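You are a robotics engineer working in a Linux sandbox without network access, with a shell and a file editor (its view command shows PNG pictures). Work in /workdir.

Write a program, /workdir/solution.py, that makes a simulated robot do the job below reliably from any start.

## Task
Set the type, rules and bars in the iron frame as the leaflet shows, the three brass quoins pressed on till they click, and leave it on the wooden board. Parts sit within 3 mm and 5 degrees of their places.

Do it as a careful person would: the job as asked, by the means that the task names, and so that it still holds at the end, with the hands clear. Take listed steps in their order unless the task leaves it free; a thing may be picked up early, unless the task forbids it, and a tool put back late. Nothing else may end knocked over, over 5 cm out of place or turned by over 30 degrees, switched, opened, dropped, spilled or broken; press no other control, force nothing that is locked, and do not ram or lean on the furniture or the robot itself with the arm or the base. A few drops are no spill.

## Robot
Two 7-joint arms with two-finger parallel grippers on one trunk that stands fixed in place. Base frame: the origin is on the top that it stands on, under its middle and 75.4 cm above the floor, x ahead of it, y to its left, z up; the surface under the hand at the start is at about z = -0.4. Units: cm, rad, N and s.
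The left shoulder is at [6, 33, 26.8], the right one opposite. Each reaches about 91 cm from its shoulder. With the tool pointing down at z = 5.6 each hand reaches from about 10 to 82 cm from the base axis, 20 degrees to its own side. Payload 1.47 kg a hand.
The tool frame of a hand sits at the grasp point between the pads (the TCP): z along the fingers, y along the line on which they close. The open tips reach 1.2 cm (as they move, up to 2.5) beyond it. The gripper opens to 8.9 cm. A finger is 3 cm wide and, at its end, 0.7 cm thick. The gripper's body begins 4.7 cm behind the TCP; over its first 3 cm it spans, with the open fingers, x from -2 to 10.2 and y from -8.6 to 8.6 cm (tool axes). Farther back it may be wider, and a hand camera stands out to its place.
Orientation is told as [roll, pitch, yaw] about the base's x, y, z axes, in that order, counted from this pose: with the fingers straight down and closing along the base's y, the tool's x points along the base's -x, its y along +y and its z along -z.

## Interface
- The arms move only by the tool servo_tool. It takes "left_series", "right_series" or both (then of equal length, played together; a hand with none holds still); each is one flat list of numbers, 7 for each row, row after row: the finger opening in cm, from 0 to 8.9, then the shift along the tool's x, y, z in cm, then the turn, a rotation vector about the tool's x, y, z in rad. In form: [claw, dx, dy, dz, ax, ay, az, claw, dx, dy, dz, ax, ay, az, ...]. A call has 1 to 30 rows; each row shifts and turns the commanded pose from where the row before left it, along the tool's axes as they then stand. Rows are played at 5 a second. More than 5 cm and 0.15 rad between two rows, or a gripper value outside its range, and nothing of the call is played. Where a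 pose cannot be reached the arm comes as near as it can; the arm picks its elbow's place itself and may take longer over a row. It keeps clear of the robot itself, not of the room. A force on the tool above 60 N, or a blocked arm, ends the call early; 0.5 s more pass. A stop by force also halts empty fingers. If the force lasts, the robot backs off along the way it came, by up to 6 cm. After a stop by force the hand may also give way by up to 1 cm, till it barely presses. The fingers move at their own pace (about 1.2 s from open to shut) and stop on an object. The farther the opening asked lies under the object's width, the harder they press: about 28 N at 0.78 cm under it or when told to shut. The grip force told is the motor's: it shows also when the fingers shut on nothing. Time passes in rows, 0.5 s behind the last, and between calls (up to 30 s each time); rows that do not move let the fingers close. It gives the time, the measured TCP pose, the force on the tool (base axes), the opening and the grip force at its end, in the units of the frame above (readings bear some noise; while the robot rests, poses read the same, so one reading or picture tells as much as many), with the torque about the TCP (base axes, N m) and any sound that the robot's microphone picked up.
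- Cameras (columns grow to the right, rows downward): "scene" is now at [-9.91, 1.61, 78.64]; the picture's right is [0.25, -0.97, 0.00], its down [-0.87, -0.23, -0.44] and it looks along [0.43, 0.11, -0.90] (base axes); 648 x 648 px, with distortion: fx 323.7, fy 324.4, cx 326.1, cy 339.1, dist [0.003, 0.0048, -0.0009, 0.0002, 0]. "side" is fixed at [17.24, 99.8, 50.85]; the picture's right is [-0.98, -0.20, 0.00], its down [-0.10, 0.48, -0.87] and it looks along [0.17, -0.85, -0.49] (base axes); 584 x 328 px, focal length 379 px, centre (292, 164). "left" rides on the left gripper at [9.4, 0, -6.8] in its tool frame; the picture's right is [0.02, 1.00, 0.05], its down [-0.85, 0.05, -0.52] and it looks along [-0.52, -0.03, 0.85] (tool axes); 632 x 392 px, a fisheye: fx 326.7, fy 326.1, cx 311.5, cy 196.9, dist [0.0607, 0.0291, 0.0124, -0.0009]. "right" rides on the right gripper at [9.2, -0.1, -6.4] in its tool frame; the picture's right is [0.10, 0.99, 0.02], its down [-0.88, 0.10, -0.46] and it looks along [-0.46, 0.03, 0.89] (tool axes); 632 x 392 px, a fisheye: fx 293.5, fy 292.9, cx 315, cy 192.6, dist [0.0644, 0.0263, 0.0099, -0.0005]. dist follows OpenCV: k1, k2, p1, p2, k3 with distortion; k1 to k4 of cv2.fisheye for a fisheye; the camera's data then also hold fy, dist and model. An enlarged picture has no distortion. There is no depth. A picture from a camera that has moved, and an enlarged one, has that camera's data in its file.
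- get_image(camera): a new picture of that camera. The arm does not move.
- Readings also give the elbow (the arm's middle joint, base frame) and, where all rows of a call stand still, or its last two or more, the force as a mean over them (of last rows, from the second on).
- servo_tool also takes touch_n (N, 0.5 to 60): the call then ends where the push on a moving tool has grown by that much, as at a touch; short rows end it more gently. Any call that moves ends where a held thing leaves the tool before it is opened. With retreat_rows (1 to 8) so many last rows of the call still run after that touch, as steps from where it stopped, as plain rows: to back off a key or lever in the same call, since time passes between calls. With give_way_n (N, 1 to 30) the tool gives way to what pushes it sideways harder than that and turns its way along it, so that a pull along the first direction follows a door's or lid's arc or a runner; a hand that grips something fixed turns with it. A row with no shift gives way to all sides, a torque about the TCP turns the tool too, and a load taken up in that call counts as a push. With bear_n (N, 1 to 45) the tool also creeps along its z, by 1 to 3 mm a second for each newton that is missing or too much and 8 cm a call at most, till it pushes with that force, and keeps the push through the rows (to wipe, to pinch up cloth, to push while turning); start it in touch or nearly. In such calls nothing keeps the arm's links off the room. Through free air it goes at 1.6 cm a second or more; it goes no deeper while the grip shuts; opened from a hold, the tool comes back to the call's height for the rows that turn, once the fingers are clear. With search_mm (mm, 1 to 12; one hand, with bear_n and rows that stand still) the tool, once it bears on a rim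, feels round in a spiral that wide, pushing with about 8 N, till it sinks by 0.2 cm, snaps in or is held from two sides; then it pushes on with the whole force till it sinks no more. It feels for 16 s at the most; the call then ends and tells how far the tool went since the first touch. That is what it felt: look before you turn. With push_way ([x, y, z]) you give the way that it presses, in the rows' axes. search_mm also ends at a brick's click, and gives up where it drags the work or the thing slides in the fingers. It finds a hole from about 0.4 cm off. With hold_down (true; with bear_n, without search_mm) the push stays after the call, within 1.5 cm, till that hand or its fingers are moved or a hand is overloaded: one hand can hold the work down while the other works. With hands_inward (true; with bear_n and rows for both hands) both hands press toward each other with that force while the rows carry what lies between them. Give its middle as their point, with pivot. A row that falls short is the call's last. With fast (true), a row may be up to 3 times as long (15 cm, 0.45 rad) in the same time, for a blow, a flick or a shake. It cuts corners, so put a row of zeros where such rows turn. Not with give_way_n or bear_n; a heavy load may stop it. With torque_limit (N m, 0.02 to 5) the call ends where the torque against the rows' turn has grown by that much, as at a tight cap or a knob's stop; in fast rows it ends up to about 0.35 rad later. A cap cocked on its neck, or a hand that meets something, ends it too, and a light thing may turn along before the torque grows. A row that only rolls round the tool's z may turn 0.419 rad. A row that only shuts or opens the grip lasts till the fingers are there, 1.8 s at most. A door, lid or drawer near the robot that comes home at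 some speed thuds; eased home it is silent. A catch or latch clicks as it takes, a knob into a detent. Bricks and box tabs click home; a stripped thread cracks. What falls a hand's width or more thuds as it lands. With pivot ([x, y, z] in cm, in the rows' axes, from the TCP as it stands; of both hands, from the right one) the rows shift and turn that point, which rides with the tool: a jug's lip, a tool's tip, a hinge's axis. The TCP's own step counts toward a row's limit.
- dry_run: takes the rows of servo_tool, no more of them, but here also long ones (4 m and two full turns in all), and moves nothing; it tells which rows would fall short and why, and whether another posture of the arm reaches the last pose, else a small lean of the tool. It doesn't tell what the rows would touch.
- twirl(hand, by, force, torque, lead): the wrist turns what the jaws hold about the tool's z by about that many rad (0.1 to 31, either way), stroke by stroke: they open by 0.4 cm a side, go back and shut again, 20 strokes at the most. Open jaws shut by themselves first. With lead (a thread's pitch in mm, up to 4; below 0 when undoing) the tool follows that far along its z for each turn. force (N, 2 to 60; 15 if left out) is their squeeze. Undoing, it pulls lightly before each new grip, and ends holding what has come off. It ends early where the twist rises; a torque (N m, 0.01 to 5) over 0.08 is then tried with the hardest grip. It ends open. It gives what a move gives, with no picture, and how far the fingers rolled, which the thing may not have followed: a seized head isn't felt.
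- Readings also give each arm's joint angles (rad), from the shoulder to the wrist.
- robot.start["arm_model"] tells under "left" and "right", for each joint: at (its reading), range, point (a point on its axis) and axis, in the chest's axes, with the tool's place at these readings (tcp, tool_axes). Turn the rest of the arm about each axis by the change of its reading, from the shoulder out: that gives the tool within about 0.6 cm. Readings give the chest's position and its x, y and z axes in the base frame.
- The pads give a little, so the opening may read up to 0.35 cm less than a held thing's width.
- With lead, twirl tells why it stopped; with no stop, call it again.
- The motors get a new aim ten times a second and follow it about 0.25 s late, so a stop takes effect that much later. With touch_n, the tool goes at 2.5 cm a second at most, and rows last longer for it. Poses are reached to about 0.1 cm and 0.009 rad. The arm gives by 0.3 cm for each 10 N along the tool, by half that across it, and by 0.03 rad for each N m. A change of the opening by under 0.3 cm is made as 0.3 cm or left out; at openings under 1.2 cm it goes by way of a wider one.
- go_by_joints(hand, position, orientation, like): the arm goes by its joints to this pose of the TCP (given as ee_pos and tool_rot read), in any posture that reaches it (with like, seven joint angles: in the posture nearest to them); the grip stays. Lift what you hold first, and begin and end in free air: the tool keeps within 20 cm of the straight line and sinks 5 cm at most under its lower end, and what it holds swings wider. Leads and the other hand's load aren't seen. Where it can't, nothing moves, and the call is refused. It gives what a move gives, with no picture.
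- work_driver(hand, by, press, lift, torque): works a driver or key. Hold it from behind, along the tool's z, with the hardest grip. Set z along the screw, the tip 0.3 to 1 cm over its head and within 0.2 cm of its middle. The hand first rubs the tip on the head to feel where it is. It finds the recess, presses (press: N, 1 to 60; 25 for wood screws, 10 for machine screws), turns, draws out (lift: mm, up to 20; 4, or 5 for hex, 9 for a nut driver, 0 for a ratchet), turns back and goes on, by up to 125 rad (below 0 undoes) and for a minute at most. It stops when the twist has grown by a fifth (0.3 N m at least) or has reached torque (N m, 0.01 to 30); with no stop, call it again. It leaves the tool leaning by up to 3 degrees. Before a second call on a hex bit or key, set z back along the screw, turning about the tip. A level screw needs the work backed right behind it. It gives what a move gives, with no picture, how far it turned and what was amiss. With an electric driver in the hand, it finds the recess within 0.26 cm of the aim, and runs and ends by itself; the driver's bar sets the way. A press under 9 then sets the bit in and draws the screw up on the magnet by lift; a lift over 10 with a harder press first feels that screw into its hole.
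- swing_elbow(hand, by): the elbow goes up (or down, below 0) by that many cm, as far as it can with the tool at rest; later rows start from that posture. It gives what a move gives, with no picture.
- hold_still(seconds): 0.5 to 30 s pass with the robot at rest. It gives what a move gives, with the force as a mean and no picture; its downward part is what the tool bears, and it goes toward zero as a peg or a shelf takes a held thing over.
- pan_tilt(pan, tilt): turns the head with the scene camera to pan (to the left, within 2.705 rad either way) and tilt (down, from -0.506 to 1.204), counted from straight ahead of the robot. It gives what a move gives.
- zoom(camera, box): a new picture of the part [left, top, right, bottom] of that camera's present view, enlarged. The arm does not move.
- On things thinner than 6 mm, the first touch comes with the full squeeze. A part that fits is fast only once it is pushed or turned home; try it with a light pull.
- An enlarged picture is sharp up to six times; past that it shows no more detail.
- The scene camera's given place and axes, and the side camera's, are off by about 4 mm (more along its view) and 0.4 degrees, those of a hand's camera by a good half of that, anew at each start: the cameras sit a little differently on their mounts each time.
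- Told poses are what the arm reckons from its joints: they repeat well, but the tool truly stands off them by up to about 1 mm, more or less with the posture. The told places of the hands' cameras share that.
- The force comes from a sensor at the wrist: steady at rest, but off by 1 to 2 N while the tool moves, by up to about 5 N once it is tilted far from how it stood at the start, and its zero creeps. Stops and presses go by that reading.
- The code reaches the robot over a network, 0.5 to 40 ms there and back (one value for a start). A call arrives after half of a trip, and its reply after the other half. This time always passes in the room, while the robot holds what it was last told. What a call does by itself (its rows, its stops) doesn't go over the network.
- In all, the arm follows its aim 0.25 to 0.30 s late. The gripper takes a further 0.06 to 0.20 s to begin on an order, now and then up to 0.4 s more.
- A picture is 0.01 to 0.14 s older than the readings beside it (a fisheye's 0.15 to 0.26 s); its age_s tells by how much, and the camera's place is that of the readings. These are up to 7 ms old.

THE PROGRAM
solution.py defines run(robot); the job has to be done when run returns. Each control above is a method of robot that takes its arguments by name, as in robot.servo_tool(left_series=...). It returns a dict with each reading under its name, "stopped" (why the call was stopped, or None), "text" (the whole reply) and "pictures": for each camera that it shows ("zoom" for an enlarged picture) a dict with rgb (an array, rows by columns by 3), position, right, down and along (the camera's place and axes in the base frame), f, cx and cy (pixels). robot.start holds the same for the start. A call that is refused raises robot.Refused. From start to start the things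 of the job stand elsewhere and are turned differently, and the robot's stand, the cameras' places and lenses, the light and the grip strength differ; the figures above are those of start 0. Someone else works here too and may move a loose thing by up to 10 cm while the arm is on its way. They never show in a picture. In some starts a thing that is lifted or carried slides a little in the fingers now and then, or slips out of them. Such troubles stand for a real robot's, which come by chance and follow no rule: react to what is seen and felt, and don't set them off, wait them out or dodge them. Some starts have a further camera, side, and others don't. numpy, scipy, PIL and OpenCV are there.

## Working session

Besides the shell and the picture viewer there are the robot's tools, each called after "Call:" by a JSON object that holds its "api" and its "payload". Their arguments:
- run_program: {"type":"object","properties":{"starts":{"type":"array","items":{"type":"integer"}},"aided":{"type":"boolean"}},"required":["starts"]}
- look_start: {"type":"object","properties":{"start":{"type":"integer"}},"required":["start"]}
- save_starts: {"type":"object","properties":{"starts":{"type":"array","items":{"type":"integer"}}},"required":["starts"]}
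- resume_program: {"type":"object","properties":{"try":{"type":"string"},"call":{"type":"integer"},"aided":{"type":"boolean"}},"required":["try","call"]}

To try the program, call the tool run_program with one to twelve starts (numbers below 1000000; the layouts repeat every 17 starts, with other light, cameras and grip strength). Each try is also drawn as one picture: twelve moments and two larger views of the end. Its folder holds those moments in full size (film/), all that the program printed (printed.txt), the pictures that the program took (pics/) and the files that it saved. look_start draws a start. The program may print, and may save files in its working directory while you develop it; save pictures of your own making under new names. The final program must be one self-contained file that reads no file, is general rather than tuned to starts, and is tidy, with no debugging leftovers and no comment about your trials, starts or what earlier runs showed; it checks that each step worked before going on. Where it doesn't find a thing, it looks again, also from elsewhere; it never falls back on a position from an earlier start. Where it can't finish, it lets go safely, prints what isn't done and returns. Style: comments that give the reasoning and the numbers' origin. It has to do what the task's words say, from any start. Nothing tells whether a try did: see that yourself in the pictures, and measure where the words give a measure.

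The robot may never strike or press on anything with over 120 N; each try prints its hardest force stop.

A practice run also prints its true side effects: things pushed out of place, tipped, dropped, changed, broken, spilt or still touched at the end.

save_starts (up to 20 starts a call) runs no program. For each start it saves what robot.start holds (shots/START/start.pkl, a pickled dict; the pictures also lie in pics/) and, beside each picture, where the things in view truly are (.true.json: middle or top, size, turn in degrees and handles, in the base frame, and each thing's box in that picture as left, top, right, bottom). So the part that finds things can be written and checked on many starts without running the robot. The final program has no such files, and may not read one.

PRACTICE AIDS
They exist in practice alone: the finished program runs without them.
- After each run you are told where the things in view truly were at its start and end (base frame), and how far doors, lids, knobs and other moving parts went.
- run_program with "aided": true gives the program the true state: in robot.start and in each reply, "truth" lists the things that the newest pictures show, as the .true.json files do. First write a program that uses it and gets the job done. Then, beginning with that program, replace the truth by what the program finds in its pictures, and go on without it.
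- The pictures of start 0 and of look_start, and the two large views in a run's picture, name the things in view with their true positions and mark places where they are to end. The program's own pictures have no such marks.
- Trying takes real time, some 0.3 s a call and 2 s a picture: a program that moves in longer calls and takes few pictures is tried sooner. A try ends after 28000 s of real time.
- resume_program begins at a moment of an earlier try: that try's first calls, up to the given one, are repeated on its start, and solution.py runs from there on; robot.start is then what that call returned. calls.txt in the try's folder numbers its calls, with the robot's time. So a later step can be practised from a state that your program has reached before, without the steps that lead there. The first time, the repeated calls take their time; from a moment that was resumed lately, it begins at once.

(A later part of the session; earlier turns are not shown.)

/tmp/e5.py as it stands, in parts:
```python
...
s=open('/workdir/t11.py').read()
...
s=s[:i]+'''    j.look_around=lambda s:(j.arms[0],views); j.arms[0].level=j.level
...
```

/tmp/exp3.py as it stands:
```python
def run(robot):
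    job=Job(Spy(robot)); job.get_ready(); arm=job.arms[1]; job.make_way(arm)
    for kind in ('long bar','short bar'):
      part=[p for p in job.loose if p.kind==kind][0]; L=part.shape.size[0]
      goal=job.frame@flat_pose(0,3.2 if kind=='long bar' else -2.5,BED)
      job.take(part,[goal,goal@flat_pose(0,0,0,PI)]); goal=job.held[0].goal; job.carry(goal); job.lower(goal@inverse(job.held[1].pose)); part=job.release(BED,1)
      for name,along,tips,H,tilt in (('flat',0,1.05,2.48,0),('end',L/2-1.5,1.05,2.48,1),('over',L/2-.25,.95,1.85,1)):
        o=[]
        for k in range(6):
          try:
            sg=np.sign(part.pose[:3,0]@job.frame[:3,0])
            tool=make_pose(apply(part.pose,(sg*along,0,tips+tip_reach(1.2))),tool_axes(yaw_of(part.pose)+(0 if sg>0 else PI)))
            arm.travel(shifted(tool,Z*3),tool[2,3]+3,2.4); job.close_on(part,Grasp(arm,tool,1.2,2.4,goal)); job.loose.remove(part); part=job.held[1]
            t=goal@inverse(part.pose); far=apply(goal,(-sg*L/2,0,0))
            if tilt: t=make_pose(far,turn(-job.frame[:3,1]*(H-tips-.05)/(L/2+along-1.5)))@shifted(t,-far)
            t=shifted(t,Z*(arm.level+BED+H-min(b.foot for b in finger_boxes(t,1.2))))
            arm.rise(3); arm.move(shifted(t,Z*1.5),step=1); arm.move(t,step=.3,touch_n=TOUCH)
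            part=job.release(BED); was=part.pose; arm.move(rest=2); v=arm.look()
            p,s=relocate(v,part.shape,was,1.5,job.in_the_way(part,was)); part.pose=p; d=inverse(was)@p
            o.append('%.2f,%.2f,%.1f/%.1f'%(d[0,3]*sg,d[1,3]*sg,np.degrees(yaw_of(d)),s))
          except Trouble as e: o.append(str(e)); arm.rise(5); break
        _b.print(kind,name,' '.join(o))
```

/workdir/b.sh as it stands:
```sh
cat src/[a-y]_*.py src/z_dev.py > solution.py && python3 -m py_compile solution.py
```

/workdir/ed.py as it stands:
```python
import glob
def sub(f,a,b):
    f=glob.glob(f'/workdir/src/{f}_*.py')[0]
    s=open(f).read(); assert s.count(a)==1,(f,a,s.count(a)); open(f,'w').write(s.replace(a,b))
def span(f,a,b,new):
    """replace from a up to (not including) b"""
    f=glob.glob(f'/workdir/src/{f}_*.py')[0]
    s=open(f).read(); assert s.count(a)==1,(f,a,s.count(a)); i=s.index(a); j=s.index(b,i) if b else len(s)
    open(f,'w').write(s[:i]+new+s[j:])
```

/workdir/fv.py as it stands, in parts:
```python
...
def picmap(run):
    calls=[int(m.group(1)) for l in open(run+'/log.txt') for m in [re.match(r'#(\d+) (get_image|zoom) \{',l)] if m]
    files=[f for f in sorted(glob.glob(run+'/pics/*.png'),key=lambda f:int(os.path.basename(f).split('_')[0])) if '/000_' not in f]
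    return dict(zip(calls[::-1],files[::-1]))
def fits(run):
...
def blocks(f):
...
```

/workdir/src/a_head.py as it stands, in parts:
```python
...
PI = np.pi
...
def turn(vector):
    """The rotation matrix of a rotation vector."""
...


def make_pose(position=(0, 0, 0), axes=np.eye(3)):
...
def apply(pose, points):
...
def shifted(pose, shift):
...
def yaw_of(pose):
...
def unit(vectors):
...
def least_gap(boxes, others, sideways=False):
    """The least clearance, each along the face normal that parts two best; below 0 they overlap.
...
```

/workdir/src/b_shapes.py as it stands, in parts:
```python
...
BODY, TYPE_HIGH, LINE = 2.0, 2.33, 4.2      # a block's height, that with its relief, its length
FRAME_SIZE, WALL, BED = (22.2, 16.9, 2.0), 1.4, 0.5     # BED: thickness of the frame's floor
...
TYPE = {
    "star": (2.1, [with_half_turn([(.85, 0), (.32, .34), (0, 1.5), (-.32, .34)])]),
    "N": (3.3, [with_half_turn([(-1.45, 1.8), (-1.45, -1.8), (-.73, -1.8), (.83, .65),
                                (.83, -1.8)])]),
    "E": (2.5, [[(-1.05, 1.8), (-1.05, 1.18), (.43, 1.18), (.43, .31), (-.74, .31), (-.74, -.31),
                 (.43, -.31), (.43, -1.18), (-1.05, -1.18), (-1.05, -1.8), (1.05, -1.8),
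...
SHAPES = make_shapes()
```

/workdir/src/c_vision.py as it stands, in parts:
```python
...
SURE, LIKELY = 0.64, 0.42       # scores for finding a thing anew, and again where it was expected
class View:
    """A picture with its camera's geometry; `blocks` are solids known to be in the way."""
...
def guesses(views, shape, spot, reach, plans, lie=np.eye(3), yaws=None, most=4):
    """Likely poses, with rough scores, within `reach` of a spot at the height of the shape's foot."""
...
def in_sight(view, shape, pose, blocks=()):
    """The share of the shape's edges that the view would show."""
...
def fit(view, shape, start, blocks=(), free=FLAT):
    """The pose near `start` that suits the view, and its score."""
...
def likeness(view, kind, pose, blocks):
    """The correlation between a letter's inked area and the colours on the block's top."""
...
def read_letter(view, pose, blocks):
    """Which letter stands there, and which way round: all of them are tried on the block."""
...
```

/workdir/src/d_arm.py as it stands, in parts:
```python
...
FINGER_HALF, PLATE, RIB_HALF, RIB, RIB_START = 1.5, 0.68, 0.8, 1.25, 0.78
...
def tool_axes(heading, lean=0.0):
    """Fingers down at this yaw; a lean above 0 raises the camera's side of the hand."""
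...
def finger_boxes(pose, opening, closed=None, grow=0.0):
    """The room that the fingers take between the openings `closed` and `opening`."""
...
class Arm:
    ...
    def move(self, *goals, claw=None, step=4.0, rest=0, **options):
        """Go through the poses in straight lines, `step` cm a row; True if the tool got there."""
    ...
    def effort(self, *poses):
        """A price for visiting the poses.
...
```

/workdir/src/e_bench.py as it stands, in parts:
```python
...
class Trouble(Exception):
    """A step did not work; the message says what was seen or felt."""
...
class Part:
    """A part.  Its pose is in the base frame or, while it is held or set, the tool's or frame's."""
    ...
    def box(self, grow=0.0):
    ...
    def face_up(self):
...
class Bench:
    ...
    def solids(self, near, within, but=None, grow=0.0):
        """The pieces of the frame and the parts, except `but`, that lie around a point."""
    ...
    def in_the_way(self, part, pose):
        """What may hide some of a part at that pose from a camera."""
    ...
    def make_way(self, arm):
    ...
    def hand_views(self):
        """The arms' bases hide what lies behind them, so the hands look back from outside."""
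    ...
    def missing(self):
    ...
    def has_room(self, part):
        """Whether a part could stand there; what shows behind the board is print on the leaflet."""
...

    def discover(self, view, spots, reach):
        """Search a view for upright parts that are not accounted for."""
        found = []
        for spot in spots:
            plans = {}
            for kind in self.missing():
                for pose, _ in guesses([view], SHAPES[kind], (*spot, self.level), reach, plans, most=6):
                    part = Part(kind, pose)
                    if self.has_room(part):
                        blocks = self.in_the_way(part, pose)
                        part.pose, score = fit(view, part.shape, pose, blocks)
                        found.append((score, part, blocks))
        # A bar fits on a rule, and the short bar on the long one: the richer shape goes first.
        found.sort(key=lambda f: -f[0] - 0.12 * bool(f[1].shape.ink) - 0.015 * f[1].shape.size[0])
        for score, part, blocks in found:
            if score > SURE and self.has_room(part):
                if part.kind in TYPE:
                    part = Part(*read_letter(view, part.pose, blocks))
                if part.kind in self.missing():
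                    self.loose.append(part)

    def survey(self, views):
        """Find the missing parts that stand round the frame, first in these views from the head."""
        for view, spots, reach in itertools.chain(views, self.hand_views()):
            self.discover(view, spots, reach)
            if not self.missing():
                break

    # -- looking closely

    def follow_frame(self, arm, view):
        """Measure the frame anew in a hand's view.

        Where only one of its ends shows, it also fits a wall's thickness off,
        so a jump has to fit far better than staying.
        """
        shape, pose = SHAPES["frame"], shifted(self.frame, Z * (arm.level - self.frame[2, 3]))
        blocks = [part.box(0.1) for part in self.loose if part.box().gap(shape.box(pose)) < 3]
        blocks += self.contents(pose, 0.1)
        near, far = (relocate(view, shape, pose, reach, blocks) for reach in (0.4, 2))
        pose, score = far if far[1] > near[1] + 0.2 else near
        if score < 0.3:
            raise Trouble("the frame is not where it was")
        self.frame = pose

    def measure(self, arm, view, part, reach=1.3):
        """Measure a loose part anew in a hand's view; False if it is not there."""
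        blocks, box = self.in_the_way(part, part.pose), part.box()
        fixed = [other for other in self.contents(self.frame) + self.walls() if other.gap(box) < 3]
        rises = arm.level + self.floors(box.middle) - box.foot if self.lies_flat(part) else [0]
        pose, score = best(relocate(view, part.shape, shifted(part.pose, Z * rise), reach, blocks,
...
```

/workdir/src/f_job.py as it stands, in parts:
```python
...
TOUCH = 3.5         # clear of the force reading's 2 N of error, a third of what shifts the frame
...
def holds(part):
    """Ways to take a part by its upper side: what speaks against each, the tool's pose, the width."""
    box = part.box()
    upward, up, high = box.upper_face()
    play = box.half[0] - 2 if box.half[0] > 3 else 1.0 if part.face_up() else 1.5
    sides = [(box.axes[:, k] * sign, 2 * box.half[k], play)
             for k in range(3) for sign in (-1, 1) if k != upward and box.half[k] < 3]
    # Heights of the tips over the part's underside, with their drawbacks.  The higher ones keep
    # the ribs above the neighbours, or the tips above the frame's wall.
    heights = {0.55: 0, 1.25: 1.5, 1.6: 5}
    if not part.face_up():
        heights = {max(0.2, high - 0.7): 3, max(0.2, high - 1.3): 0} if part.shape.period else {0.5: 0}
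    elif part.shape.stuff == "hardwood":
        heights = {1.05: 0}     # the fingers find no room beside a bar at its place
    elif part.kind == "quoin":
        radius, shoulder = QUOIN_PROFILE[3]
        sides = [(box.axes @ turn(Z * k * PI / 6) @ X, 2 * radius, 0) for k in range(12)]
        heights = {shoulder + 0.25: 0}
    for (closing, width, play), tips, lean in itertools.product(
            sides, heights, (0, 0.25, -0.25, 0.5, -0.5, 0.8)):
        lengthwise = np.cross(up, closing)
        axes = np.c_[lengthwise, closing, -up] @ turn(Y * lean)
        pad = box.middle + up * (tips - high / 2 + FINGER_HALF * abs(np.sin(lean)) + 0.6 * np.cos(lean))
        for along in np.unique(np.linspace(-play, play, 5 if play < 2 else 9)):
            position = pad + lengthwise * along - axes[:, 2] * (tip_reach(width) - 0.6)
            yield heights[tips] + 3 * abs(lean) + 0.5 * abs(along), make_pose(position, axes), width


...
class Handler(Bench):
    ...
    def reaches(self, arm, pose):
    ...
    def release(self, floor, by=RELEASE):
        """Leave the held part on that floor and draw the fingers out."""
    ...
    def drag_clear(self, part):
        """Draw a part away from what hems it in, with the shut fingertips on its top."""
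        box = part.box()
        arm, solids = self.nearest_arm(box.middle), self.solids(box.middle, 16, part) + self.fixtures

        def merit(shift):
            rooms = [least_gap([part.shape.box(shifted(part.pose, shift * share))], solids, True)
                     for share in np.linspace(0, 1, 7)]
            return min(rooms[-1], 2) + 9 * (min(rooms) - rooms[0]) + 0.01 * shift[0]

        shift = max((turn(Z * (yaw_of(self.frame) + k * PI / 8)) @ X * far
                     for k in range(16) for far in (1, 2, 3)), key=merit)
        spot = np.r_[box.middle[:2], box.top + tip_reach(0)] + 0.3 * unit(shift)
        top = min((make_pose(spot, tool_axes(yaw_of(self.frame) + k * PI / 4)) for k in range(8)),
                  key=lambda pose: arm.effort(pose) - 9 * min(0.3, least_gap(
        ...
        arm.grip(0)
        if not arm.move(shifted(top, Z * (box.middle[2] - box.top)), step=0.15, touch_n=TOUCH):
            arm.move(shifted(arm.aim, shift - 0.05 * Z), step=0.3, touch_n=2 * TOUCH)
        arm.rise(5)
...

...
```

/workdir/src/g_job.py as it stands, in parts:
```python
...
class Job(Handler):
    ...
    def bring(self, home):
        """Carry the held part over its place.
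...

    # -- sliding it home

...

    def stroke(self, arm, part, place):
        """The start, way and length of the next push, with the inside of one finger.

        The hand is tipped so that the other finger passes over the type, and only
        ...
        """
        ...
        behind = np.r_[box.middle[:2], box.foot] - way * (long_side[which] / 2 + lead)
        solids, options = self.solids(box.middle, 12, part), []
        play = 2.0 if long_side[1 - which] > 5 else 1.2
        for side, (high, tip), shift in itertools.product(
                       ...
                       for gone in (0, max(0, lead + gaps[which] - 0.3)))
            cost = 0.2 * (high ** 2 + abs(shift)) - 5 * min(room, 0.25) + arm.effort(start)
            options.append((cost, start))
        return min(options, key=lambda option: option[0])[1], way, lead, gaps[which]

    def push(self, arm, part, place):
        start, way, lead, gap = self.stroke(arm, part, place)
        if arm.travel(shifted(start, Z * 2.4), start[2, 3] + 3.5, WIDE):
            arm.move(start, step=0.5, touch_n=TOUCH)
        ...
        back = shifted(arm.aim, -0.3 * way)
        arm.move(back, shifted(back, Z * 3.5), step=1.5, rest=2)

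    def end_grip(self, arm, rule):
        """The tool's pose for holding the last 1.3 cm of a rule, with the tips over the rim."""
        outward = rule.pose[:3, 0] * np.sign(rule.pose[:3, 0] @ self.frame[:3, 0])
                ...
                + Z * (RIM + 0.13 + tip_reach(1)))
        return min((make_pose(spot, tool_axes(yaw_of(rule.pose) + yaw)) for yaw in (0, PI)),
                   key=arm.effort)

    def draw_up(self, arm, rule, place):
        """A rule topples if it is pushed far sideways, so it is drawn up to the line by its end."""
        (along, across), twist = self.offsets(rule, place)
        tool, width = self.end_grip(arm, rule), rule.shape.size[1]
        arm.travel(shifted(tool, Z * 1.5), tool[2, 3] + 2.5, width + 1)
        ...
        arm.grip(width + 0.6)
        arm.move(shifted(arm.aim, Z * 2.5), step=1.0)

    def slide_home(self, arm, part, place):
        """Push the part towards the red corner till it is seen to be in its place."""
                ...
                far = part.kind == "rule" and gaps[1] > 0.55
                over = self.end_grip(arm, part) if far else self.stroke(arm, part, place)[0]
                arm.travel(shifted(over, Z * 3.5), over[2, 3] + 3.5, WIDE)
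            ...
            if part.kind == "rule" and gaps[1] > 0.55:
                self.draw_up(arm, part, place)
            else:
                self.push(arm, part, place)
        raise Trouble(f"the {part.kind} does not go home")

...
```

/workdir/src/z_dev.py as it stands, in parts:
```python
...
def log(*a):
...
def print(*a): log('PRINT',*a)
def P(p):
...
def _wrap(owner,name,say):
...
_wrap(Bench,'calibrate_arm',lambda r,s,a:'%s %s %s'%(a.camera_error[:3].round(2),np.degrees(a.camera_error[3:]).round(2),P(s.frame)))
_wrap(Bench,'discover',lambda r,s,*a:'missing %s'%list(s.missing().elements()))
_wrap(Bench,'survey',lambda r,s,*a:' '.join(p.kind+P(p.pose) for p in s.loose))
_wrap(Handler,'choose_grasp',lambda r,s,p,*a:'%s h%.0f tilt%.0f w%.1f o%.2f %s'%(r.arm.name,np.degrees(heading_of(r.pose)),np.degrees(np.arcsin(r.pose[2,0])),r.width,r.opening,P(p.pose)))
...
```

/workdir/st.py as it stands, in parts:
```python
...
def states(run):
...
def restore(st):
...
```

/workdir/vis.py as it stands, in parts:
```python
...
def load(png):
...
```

Call:
{"api": "run_program", "payload": {"starts": [144]}}

```text
start 144: the program ran to its end; ended at 475 s after 322 calls; force stops 0; side effects: none; picture: runs/021_start144/film.png
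truly, at the start (base frame, cm): iron frame middle [25.6, 11.4, 1.7], turned -104.0 degrees; wooden board top [27.5, 10.9, -0.2], turned -104.0 degrees; wooden rule middle [35.4, 4.5, 1.9], turned 79.0 degrees; star ornament middle [32.2, 32.8, 1.9], turned 79.0 degrees; wood letter n middle [25.2, 43.9, 1.9], turned 165.0 degrees; wood letter e middle [13.8, 42.5, 1.0], turned 158.0 degrees; wood letter p middle [40.8, 27.4, 1.9], turned 71.0 degrees; wood letter o middle [41.0, 18.6, 1.9], turned -54.0 degrees; star ornament middle [23.6, 35.3, 1.9], turned 94.0 degrees; wooden rule middle [28.7, -11.6, 1.9], turned 81.0 degrees; wood letter o middle [33.8, 45.0, 1.9], turned 169.0 degrees; wood letter i middle [23.1, 27.9, 1.9], turned -104.0 degrees; wood letter d middle [30.7, 26.0, 1.9], turned -104.0 degrees; wood letter u middle [43.8, 40.4, 1.9], turned -17.0 degrees; wood letter t middle [40.1, 34.2, 1.9], turned -120.0 degrees; wood letter s middle [35.1, 37.2, 1.9], turned 77.0 degrees
truly, at the end (base frame, cm): iron frame middle [25.6, 11.4, 1.7], turned -104.0 degrees; wooden board top [27.5, 10.9, -0.2], turned -104.0 degrees; wooden rule middle [35.4, 4.5, 1.9], turned 79.0 degrees; star ornament middle [32.2, 32.8, 1.9], turned 79.0 degrees; wood letter n middle [25.2, 43.9, 1.9], turned 165.0 degrees; wood letter e middle [13.8, 42.5, 1.0], turned 158.0 degrees; wood letter p middle [40.9, 27.4, 1.9], turned 71.0 degrees; wood letter o middle [41.0, 18.6, 1.9], turned -54.0 degrees; star ornament middle [23.6, 35.3, 1.9], turned 94.0 degrees; wooden rule middle [28.7, -11.6, 1.9], turned 81.0 degrees; wood letter o middle [33.8, 45.0, 1.9], turned 169.0 degrees; wood letter i middle [23.1, 27.9, 1.9], turned -104.0 degrees; wood letter d middle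 [30.7, 26.1, 1.9], turned -104.0 degrees; wood letter u middle [43.8, 40.4, 1.9], turned -17.0 degrees; wood letter t middle [40.1, 34.2, 1.9], turned -120.0 degrees; wood letter s middle [35.1, 37.2, 1.9], turned 77.0 degrees
long bar flat -0.12,0.08,-0.4/0.8 -0.01,0.03,0.9/0.8 0.04,0.02,0.2/0.8 0.07,0.06,0.1/0.8 -0.23,-1.09,-0.0/0.5 the fingers did not close on the long bar
long bar end the fingers did not close on the long bar
long bar over the fingers did not close on the long bar
short bar flat -0.01,0.05,0.9/0.8 0.02,-0.02,0.8/0.9 0.05,0.04,0.9/0.9 0.01,-0.06,0.3/0.9 0.00,0.05,0.3/0.9 0.00,0.03,0.0/0.9
short bar end 0.26,0.05,0.1/1.0 0.21,0.04,0.1/0.9 0.29,0.01,0.0/1.0 0.31,0.01,0.1/0.9 0.24,0.02,-0.0/1.0 0.27,0.04,0.2/0.9
short bar over 0.13,0.06,0.3/1.0 0.16,0.01,0.6/1.0 0.06,0.03,0.3/1.0 0.13,-0.02,0.7/1.0 0.08,0.15,0.4/1.0 0.08,0.03,0.0/1.0
```

```bash
cd /workdir && sed -i "s/for kind in ('long bar','short bar')/for kind in ('long bar',)/; s/('flat',0,1.05,2.48,0),//; s/range(6)/range(16)/" /tmp/exp3.py && cat src/[a-y]_*.py src/z_dev.py /tmp/exp3.py > solution.py
```

```text
(no output)
```

Call:
{"api": "run_program", "payload": {"starts": [144]}}

```text
start 144: the program ran to its end; ended at 530 s after 383 calls; force stops 0; side effects: none; picture: runs/022_start144/film.png
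truly, at the start (base frame, cm): iron frame middle [25.6, 11.4, 1.7], turned -104.0 degrees; wooden board top [27.5, 10.9, -0.2], turned -104.0 degrees; wooden rule middle [35.4, 4.5, 1.9], turned 79.0 degrees; star ornament middle [32.2, 32.8, 1.9], turned 79.0 degrees; wood letter n middle [25.2, 43.9, 1.9], turned 165.0 degrees; wood letter e middle [13.8, 42.5, 1.0], turned 158.0 degrees; wood letter p middle [40.8, 27.4, 1.9], turned 71.0 degrees; wood letter o middle [41.0, 18.6, 1.9], turned -54.0 degrees; star ornament middle [23.6, 35.3, 1.9], turned 94.0 degrees; wooden rule middle [28.7, -11.6, 1.9], turned 81.0 degrees; wood letter o middle [33.8, 45.0, 1.9], turned 169.0 degrees; wood letter i middle [23.1, 27.9, 1.9], turned -104.0 degrees; wood letter d middle [30.7, 26.0, 1.9], turned -104.0 degrees; wood letter u middle [43.8, 40.4, 1.9], turned -17.0 degrees; wood letter t middle [40.1, 34.2, 1.9], turned -120.0 degrees; wood letter s middle [35.1, 37.2, 1.9], turned 77.0 degrees
truly, at the end (base frame, cm): iron frame middle [25.6, 11.4, 1.7], turned -104.0 degrees; wooden board top [27.5, 10.9, -0.2], turned -104.0 degrees; wooden rule middle [35.4, 4.5, 1.9], turned 79.0 degrees; star ornament middle [32.2, 32.8, 1.9], turned 79.0 degrees; wood letter n middle [25.2, 43.9, 1.9], turned 165.0 degrees; wood letter e middle [13.8, 42.5, 1.0], turned 158.0 degrees; wood letter p middle [40.8, 27.4, 1.9], turned 71.0 degrees; wood letter o middle [41.0, 18.6, 1.9], turned -54.0 degrees; star ornament middle [23.6, 35.3, 1.9], turned 94.0 degrees; wooden rule middle [28.7, -11.6, 1.9], turned 81.0 degrees; wood letter o middle [33.8, 45.0, 1.9], turned 169.0 degrees; wood letter i middle [23.1, 27.9, 1.9], turned -104.0 degrees; wood letter d middle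 [30.7, 26.1, 1.9], turned -104.0 degrees; wood letter u middle [43.8, 40.4, 1.9], turned -17.0 degrees; wood letter t middle [40.1, 34.2, 1.9], turned -120.0 degrees; wood letter s middle [35.1, 37.2, 1.9], turned 77.0 degrees
long bar end 0.37,0.06,-0.1/1.0 -0.09,0.04,-0.0/1.0 0.06,-0.04,-0.2/1.0 0.14,-0.01,0.1/1.0 0.11,0.02,0.1/1.0 0.12,0.00,0.2/1.0 0.13,0.02,0.2/1.0 0.15,0.03,-0.1/1.0 0.18,0.03,0.1/1.0 0.09,-0.02,-0.1/1.0 0.15,0.01,-0.1/1.0 0.17,0.04,-0.0/1.0 0.18,0.00,-0.1/1.0 0.17,0.04,-0.1/1.0 0.16,0.07,0.2/1.0 0.17,-0.01,0.3/1.0
long bar over 0.03,-0.03,0.2/1.0 0.05,0.08,-0.5/1.0 0.05,0.02,-0.1/1.0 0.07,0.05,-0.0/1.0 0.06,0.10,-0.5/1.0 0.08,0.01,0.2/1.0 0.09,0.02,-0.2/1.0 0.13,0.00,-0.0/1.0 0.08,0.01,0.2/1.0 0.07,0.04,-0.1/1.0 0.03,0.00,-0.2/1.0 0.05,0.00,0.2/1.0 0.11,-0.02,0.1/1.0 0.05,0.05,0.1/1.0 0.13,0.06,0.1/1.0 0.05,0.03,-0.1/1.0
```

```bash
cd /workdir && cat > /tmp/e6.py <<'E'
import sys; sys.path.insert(0,'/workdir')
from ed import *
sub('f','''    play = box.half[0] - 2 if box.half[0] > 3 else 1.0 if part.face_up() else 1.5
''','''    play = box.half[0] - FINGER_HALF if box.half[0] > 3 else 1.0 if part.face_up() else 1.5
''')
sub('f','''    heights = {0.55: 0, 1.25: 1.5, 1.6: 5}
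''','''    heights, off_middle = {0.55: 0, 1.25: 1.5, 1.6: 5}, 0.5
''')
sub('f','''        heights = {1.05: 0}     # the fingers find no room beside a bar at its place
''','''        heights, off_middle = {1.05: 0}, -2     # high up and by an end, for the way it is laid
''')
sub('f','''            yield heights[tips] + 3 * abs(lean) + 0.5 * abs(along), make_pose(position, axes), width
''','''            drawback = heights[tips] + 3 * abs(lean) + off_middle * abs(along)
            yield drawback, make_pose(position, axes), width
''')
span('g','''        if part.kind in TYPE:
            arm.move(shifted(arm.aim, (spare''','    # -- sliding it home','''        if part.kind in TYPE:
            # Up to the neighbour, but for the fingers: rising, they would roll it over if they touched.
            start = shifted(arm.aim, 0.06 * Z)
            for slide in np.linspace(spare + 0.15, 0, 9):
                end = shifted(start, slide * across)
                if least_gap(finger_boxes(end, width), solids, sideways=True) > 0.28:
                    break
            arm.move(end, step=0.15, touch_n=TOUCH)
        return self.release(BED)

    def lay_bar(self, home):
        """Lay a bar down far end first, since no finger fits between it and the type.

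        The near end is let go with the tips just over the type; the edge that
        already stands on the floor keeps the bar from rolling over.
        """
        (arm, _, width, _, _), part = self.held
        for spare in (0.5, 0.9):
            tool, closing, across = self.bring(home)
            ends = apply(self.frame @ home, np.outer((-0.5, 0.5), X * part.shape.size[0]))
            far, near = sorted(ends, key=lambda end: -np.linalg.norm(end - tool[:3, 3]))
            step = make_pose(far, turn(0.004 * unit(np.cross(near - far, Z)))) @ make_pose(-far)
            while min(box.foot for box in finger_boxes(tool, width)) < far[2] + TYPE_HIGH + 0.1:
                tool = step @ tool
            down = shifted(tool, 0.05 * Z - 0.35 * closing - spare * across)
            arm.move(shifted(down, Z * 3.5), step=1.5)
            arm.move(down, step=0.3, touch_n=TOUCH)
            if not arm.holds(width):
                raise Trouble(f"the {part.kind} left the fingers")
            if arm.pose[2, 3] - down[2, 3] < 0.4:
                return self.release(BED)
        raise Trouble(f"the {part.kind} does not come down beside the type")

''')
sub('g','''    def stroke(self, arm, part, place):
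        """The start, way and length of the next push, with the inside of one finger.
''','''    def able(self, arm, options):
        """Of (cost, pose) options the cheapest in reach, and the arm for it: this one, if it can."""
        for arm in sorted(self.arms, key=lambda other: other is not arm):
            for _, pose in sorted(options, key=lambda option: option[0] + arm.effort(option[1])):
                if self.reaches(arm, pose):
                    self.make_way(arm)
                    return arm, pose
        raise Trouble("no hand reaches that place in the frame")

    def stroke(self, arm, part, place):
        """The arm, start, way, run-up and length of the next push, with the inside of one finger.
''')
sub('g','''        solids, options = self.solids(box.middle, 12, part), []
        play''','''        solids, options = self.solids(box.middle, 12, part), {-1: [], 1: []}
        play''')
sub('g','''            cost = 0.2 * (high ** 2 + abs(shift)) - 5 * min(room, 0.25) + arm.effort(start)
            options.append((cost, start))
        return min(options, key=lambda option: option[0])[1], way, lead, gaps[which]

    def push(self, arm, part, place):
        start, way, lead, gap = self.stroke(arm, part, place)
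''','''            options[side].append((0.2 * (high ** 2 + abs(shift)) - 5 * min(room, 0.25), start))
        options = [min(sided, key=lambda option: option[0]) for sided in options.values()]
        return *self.able(arm, options), way, lead, gaps[which]

    def push(self, arm, part, place):
        arm, start, way, lead, gap = self.stroke(arm, part, place)
''')
sub('g','''        arm.move(back, shifted(back, Z * 3.5), step=1.5, rest=2)
''','''        arm.move(back, shifted(back, Z * 3.5), step=1.5, rest=2)
        return arm
''')
sub('g','''"""The tool's pose for holding the last''','''"""The arm and its pose for holding the last''')
sub('g','''        return min((make_pose(spot, tool_axes(yaw_of(rule.pose) + yaw)) for yaw in (0, PI)),
                   key=arm.effort)
''','''        return self.able(arm, [(0, make_pose(spot, tool_axes(yaw_of(rule.pose) + yaw)))
                               for yaw in (0, PI)])
''')
sub('g','        tool, width = self.end_grip(arm, rule), rule.shape.size[1]','        (arm, tool), width = self.end_grip(arm, rule), rule.shape.size[1]')
sub('g','''        arm.move(shifted(arm.aim, Z * 2.5), step=1.0)
''','''        arm.move(shifted(arm.aim, Z * 2.5), step=1.0)
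        return arm
''')
sub('g','over = self.end_grip(arm, part) if far else self.stroke(arm, part, place)[0]','arm, over = self.end_grip(arm, part) if far else self.stroke(arm, part, place)[:2]')
sub('g','                self.draw_up(arm, part, place)','                arm = self.draw_up(arm, part, place)')
sub('g','                self.push(arm, part, place)','                arm = self.push(arm, part, place)')
sub('f','arm.move(shifted(arm.aim, shift - 0.05 * Z), step=0.3, touch_n=2 * TOUCH)','''arm.move(rest=5, bear_n=4)
            arm.move(shifted(arm.aim, shift), step=0.2, bear_n=4)''')
span('e','    def discover(self, view, spots, reach):','    # -- looking closely','''    def discover(self, view, spots, reach):
        """What in a view may be a missing part that stands upright, with a rank for each."""
        for spot in spots:
            plans = {}
            for kind in self.missing():
                shape = SHAPES[kind]
                for pose, _ in guesses([view], shape, (*spot, self.level), reach, plans, most=6):
                    part = Part(kind, pose)
                    if self.has_room(part):
                        part.pose, score = fit(view, shape, pose, self.in_the_way(part, pose))
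                        # A bar fits on a rule, the short bar on the long: the richer shape goes first.
                        if score > SURE:
                            yield score + 0.12 * bool(shape.ink) + 0.02 * shape.size[0], part, view

    def survey(self, views):
        """Find the missing parts that stand round the frame, first in these views from the head."""
        known, found = self.loose, []
        for batch in itertools.chain([views], zip(self.hand_views())):
            self.loose = list(known)
            found += [find for search in batch for find in self.discover(*search)]
            for _, part, view in sorted(found, key=lambda find: -find[0]):
                if self.has_room(part):
                    if part.kind in TYPE:
                        part = Part(*read_letter(view, part.pose, self.in_the_way(part, part.pose)))
                    if part.kind in self.missing():
                        self.loose.append(part)
            if not self.missing():
                break

''')
sub('z',"_wrap(Bench,'discover',lambda r,s,*a:'missing %s'%list(s.missing().elements()))\n","")
sub('z',"' '.join(p.kind+P(p.pose) for p in s.loose))","'missing %s '%list(s.missing().elements())+' '.join(p.kind+P(p.pose) for p in s.loose))")
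E
python3 /tmp/e6.py && sh b.sh; cat > t14.py <<'E'
from fv import *
from st import *
import collections
S=[]
for run in sorted(glob.glob('runs/020*')):
    L=open(run+'/log.txt').read().split('\n'); F=fits(run); pm=picmap(run); name=run[5:].replace('start','')
    last=0
    for n,st in states(name):
        if len(st['set'])!=last+1 or len(st['set'])>17: last=len(st['set']); continue
        last=len(st['set']); j=restore(st); c=max(k for k in pm if k<=n); f=[f for f in F if f[0]==c]
        v=View(load(pm[c])); v.eye,v.axes=f[0][1:3]; v.blocks=blocks(f[0])[:10]
        ps=list(j.set.values()); new=ps[-1].shape.box(j.frame@ps[-1].pose)
        for p in ps[:-1]:
            w=j.frame@p.pose
            if p.shape.box(w).gap(new)>1: continue
            b=j.in_the_way(p,w); s=in_sight(v,p.shape,w,b); q,sc=fit(v,p.shape,w,b)
            S.append((round(float(sc),2),name[4:],c,p.kind,round(float(s),2),round(float(likeness(v,p.kind,q,b)),2) if p.kind in TYPE else None))
S.sort(); print(len(S),np.percentile([s[0] for s in S],[5,25,50]),np.percentile([s[4] for s in S],[5,25,50])); print(S[:22]); print([s for s in S if s[5] is not None and s[5]<.6])
E
OMP_NUM_THREADS=1 python3 t14.py | tr -d "',"
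```

```text
406 [0.47 0.63 0.73] [0.475 0.71  0.8  ]
[(0.0 136 814 S 0.74 0.53) (0.0 136 836 S 0.76 0.54) (0.0 137 454 O 0.28 0.84) (0.0 137 476 star 0.13 0.0) (0.0 137 536 S 0.8 0.57) (0.0 141 390 star 0.13 0.0) (0.0 141 516 S 0.81 0.53) (0.15 144 885 T 0.8 0.2) (0.16 136 814 T 0.68 0.18) (0.28 144 854 T 0.81 0.17) (0.31 136 723 T 0.72 -0.04) (0.33 136 836 T 0.69 0.43) (0.37 136 170 rule 0.86 None) (0.39 144 885 U 0.81 0.55) (0.4 146 338 E 0.16 0.62) (0.41 144 885 S 0.81 0.48) (0.42 136 120 rule 0.62 None) (0.42 146 360 P 0.28 0.78) (0.43 137 499 rule 0.65 None) (0.46 136 382 rule 0.74 None) (0.47 136 409 rule 0.71 None) (0.47 141 550 O 0.54 0.7)]
[(0.0 136 814 S 0.74 0.53) (0.0 136 836 S 0.76 0.54) (0.0 137 476 star 0.13 0.0) (0.0 137 536 S 0.8 0.57) (0.0 141 390 star 0.13 0.0) (0.0 141 516 S 0.81 0.53) (0.15 144 885 T 0.8 0.2) (0.16 136 814 T 0.68 0.18) (0.28 144 854 T 0.81 0.17) (0.31 136 723 T 0.72 -0.04) (0.33 136 836 T 0.69 0.43) (0.39 144 885 U 0.81 0.55) (0.41 144 885 S 0.81 0.48) (0.48 137 284 star 0.74 0.51) (0.55 138 312 star 0.71 0.39) (0.59 138 496 S 0.75 0.53) (0.6 143 874 star 0.73 0.48) (0.61 141 262 star 0.7 0.46) (0.63 143 1211 S 0.81 0.56) (0.66 143 1083 S 0.81 0.53) (0.66 146 510 S 0.81 0.58)]
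```

```bash
cd /workdir && ls && wc -l src/*.py
```

```text
__pycache__
b.sh
bs.sh
calib3.npy
cands.pkl
dev0.py
drops.py
ed.py
exp_drop.py
fc.py
fv.py
hv.py
lg.py
m2.py
m3.py
m4.py
meas.py
mont.py
pics
runs
shots
solution.py
src
st.py
start0
stress.py
t1.py
t10.py
t11.py
t12.py
t13.py
t14.py
t2.py
t3.py
t4.py
t5.py
t6.py
t7.py
t8.py
t9.py
tr.py
truths.py
v
vis.py
   122 src/a_head.py
   157 src/b_shapes.py
   431 src/c_vision.py
   270 src/d_arm.py
   383 src/e_bench.py
   338 src/f_job.py
   317 src/g_job.py
    75 src/z_dev.py
  2093 total
```

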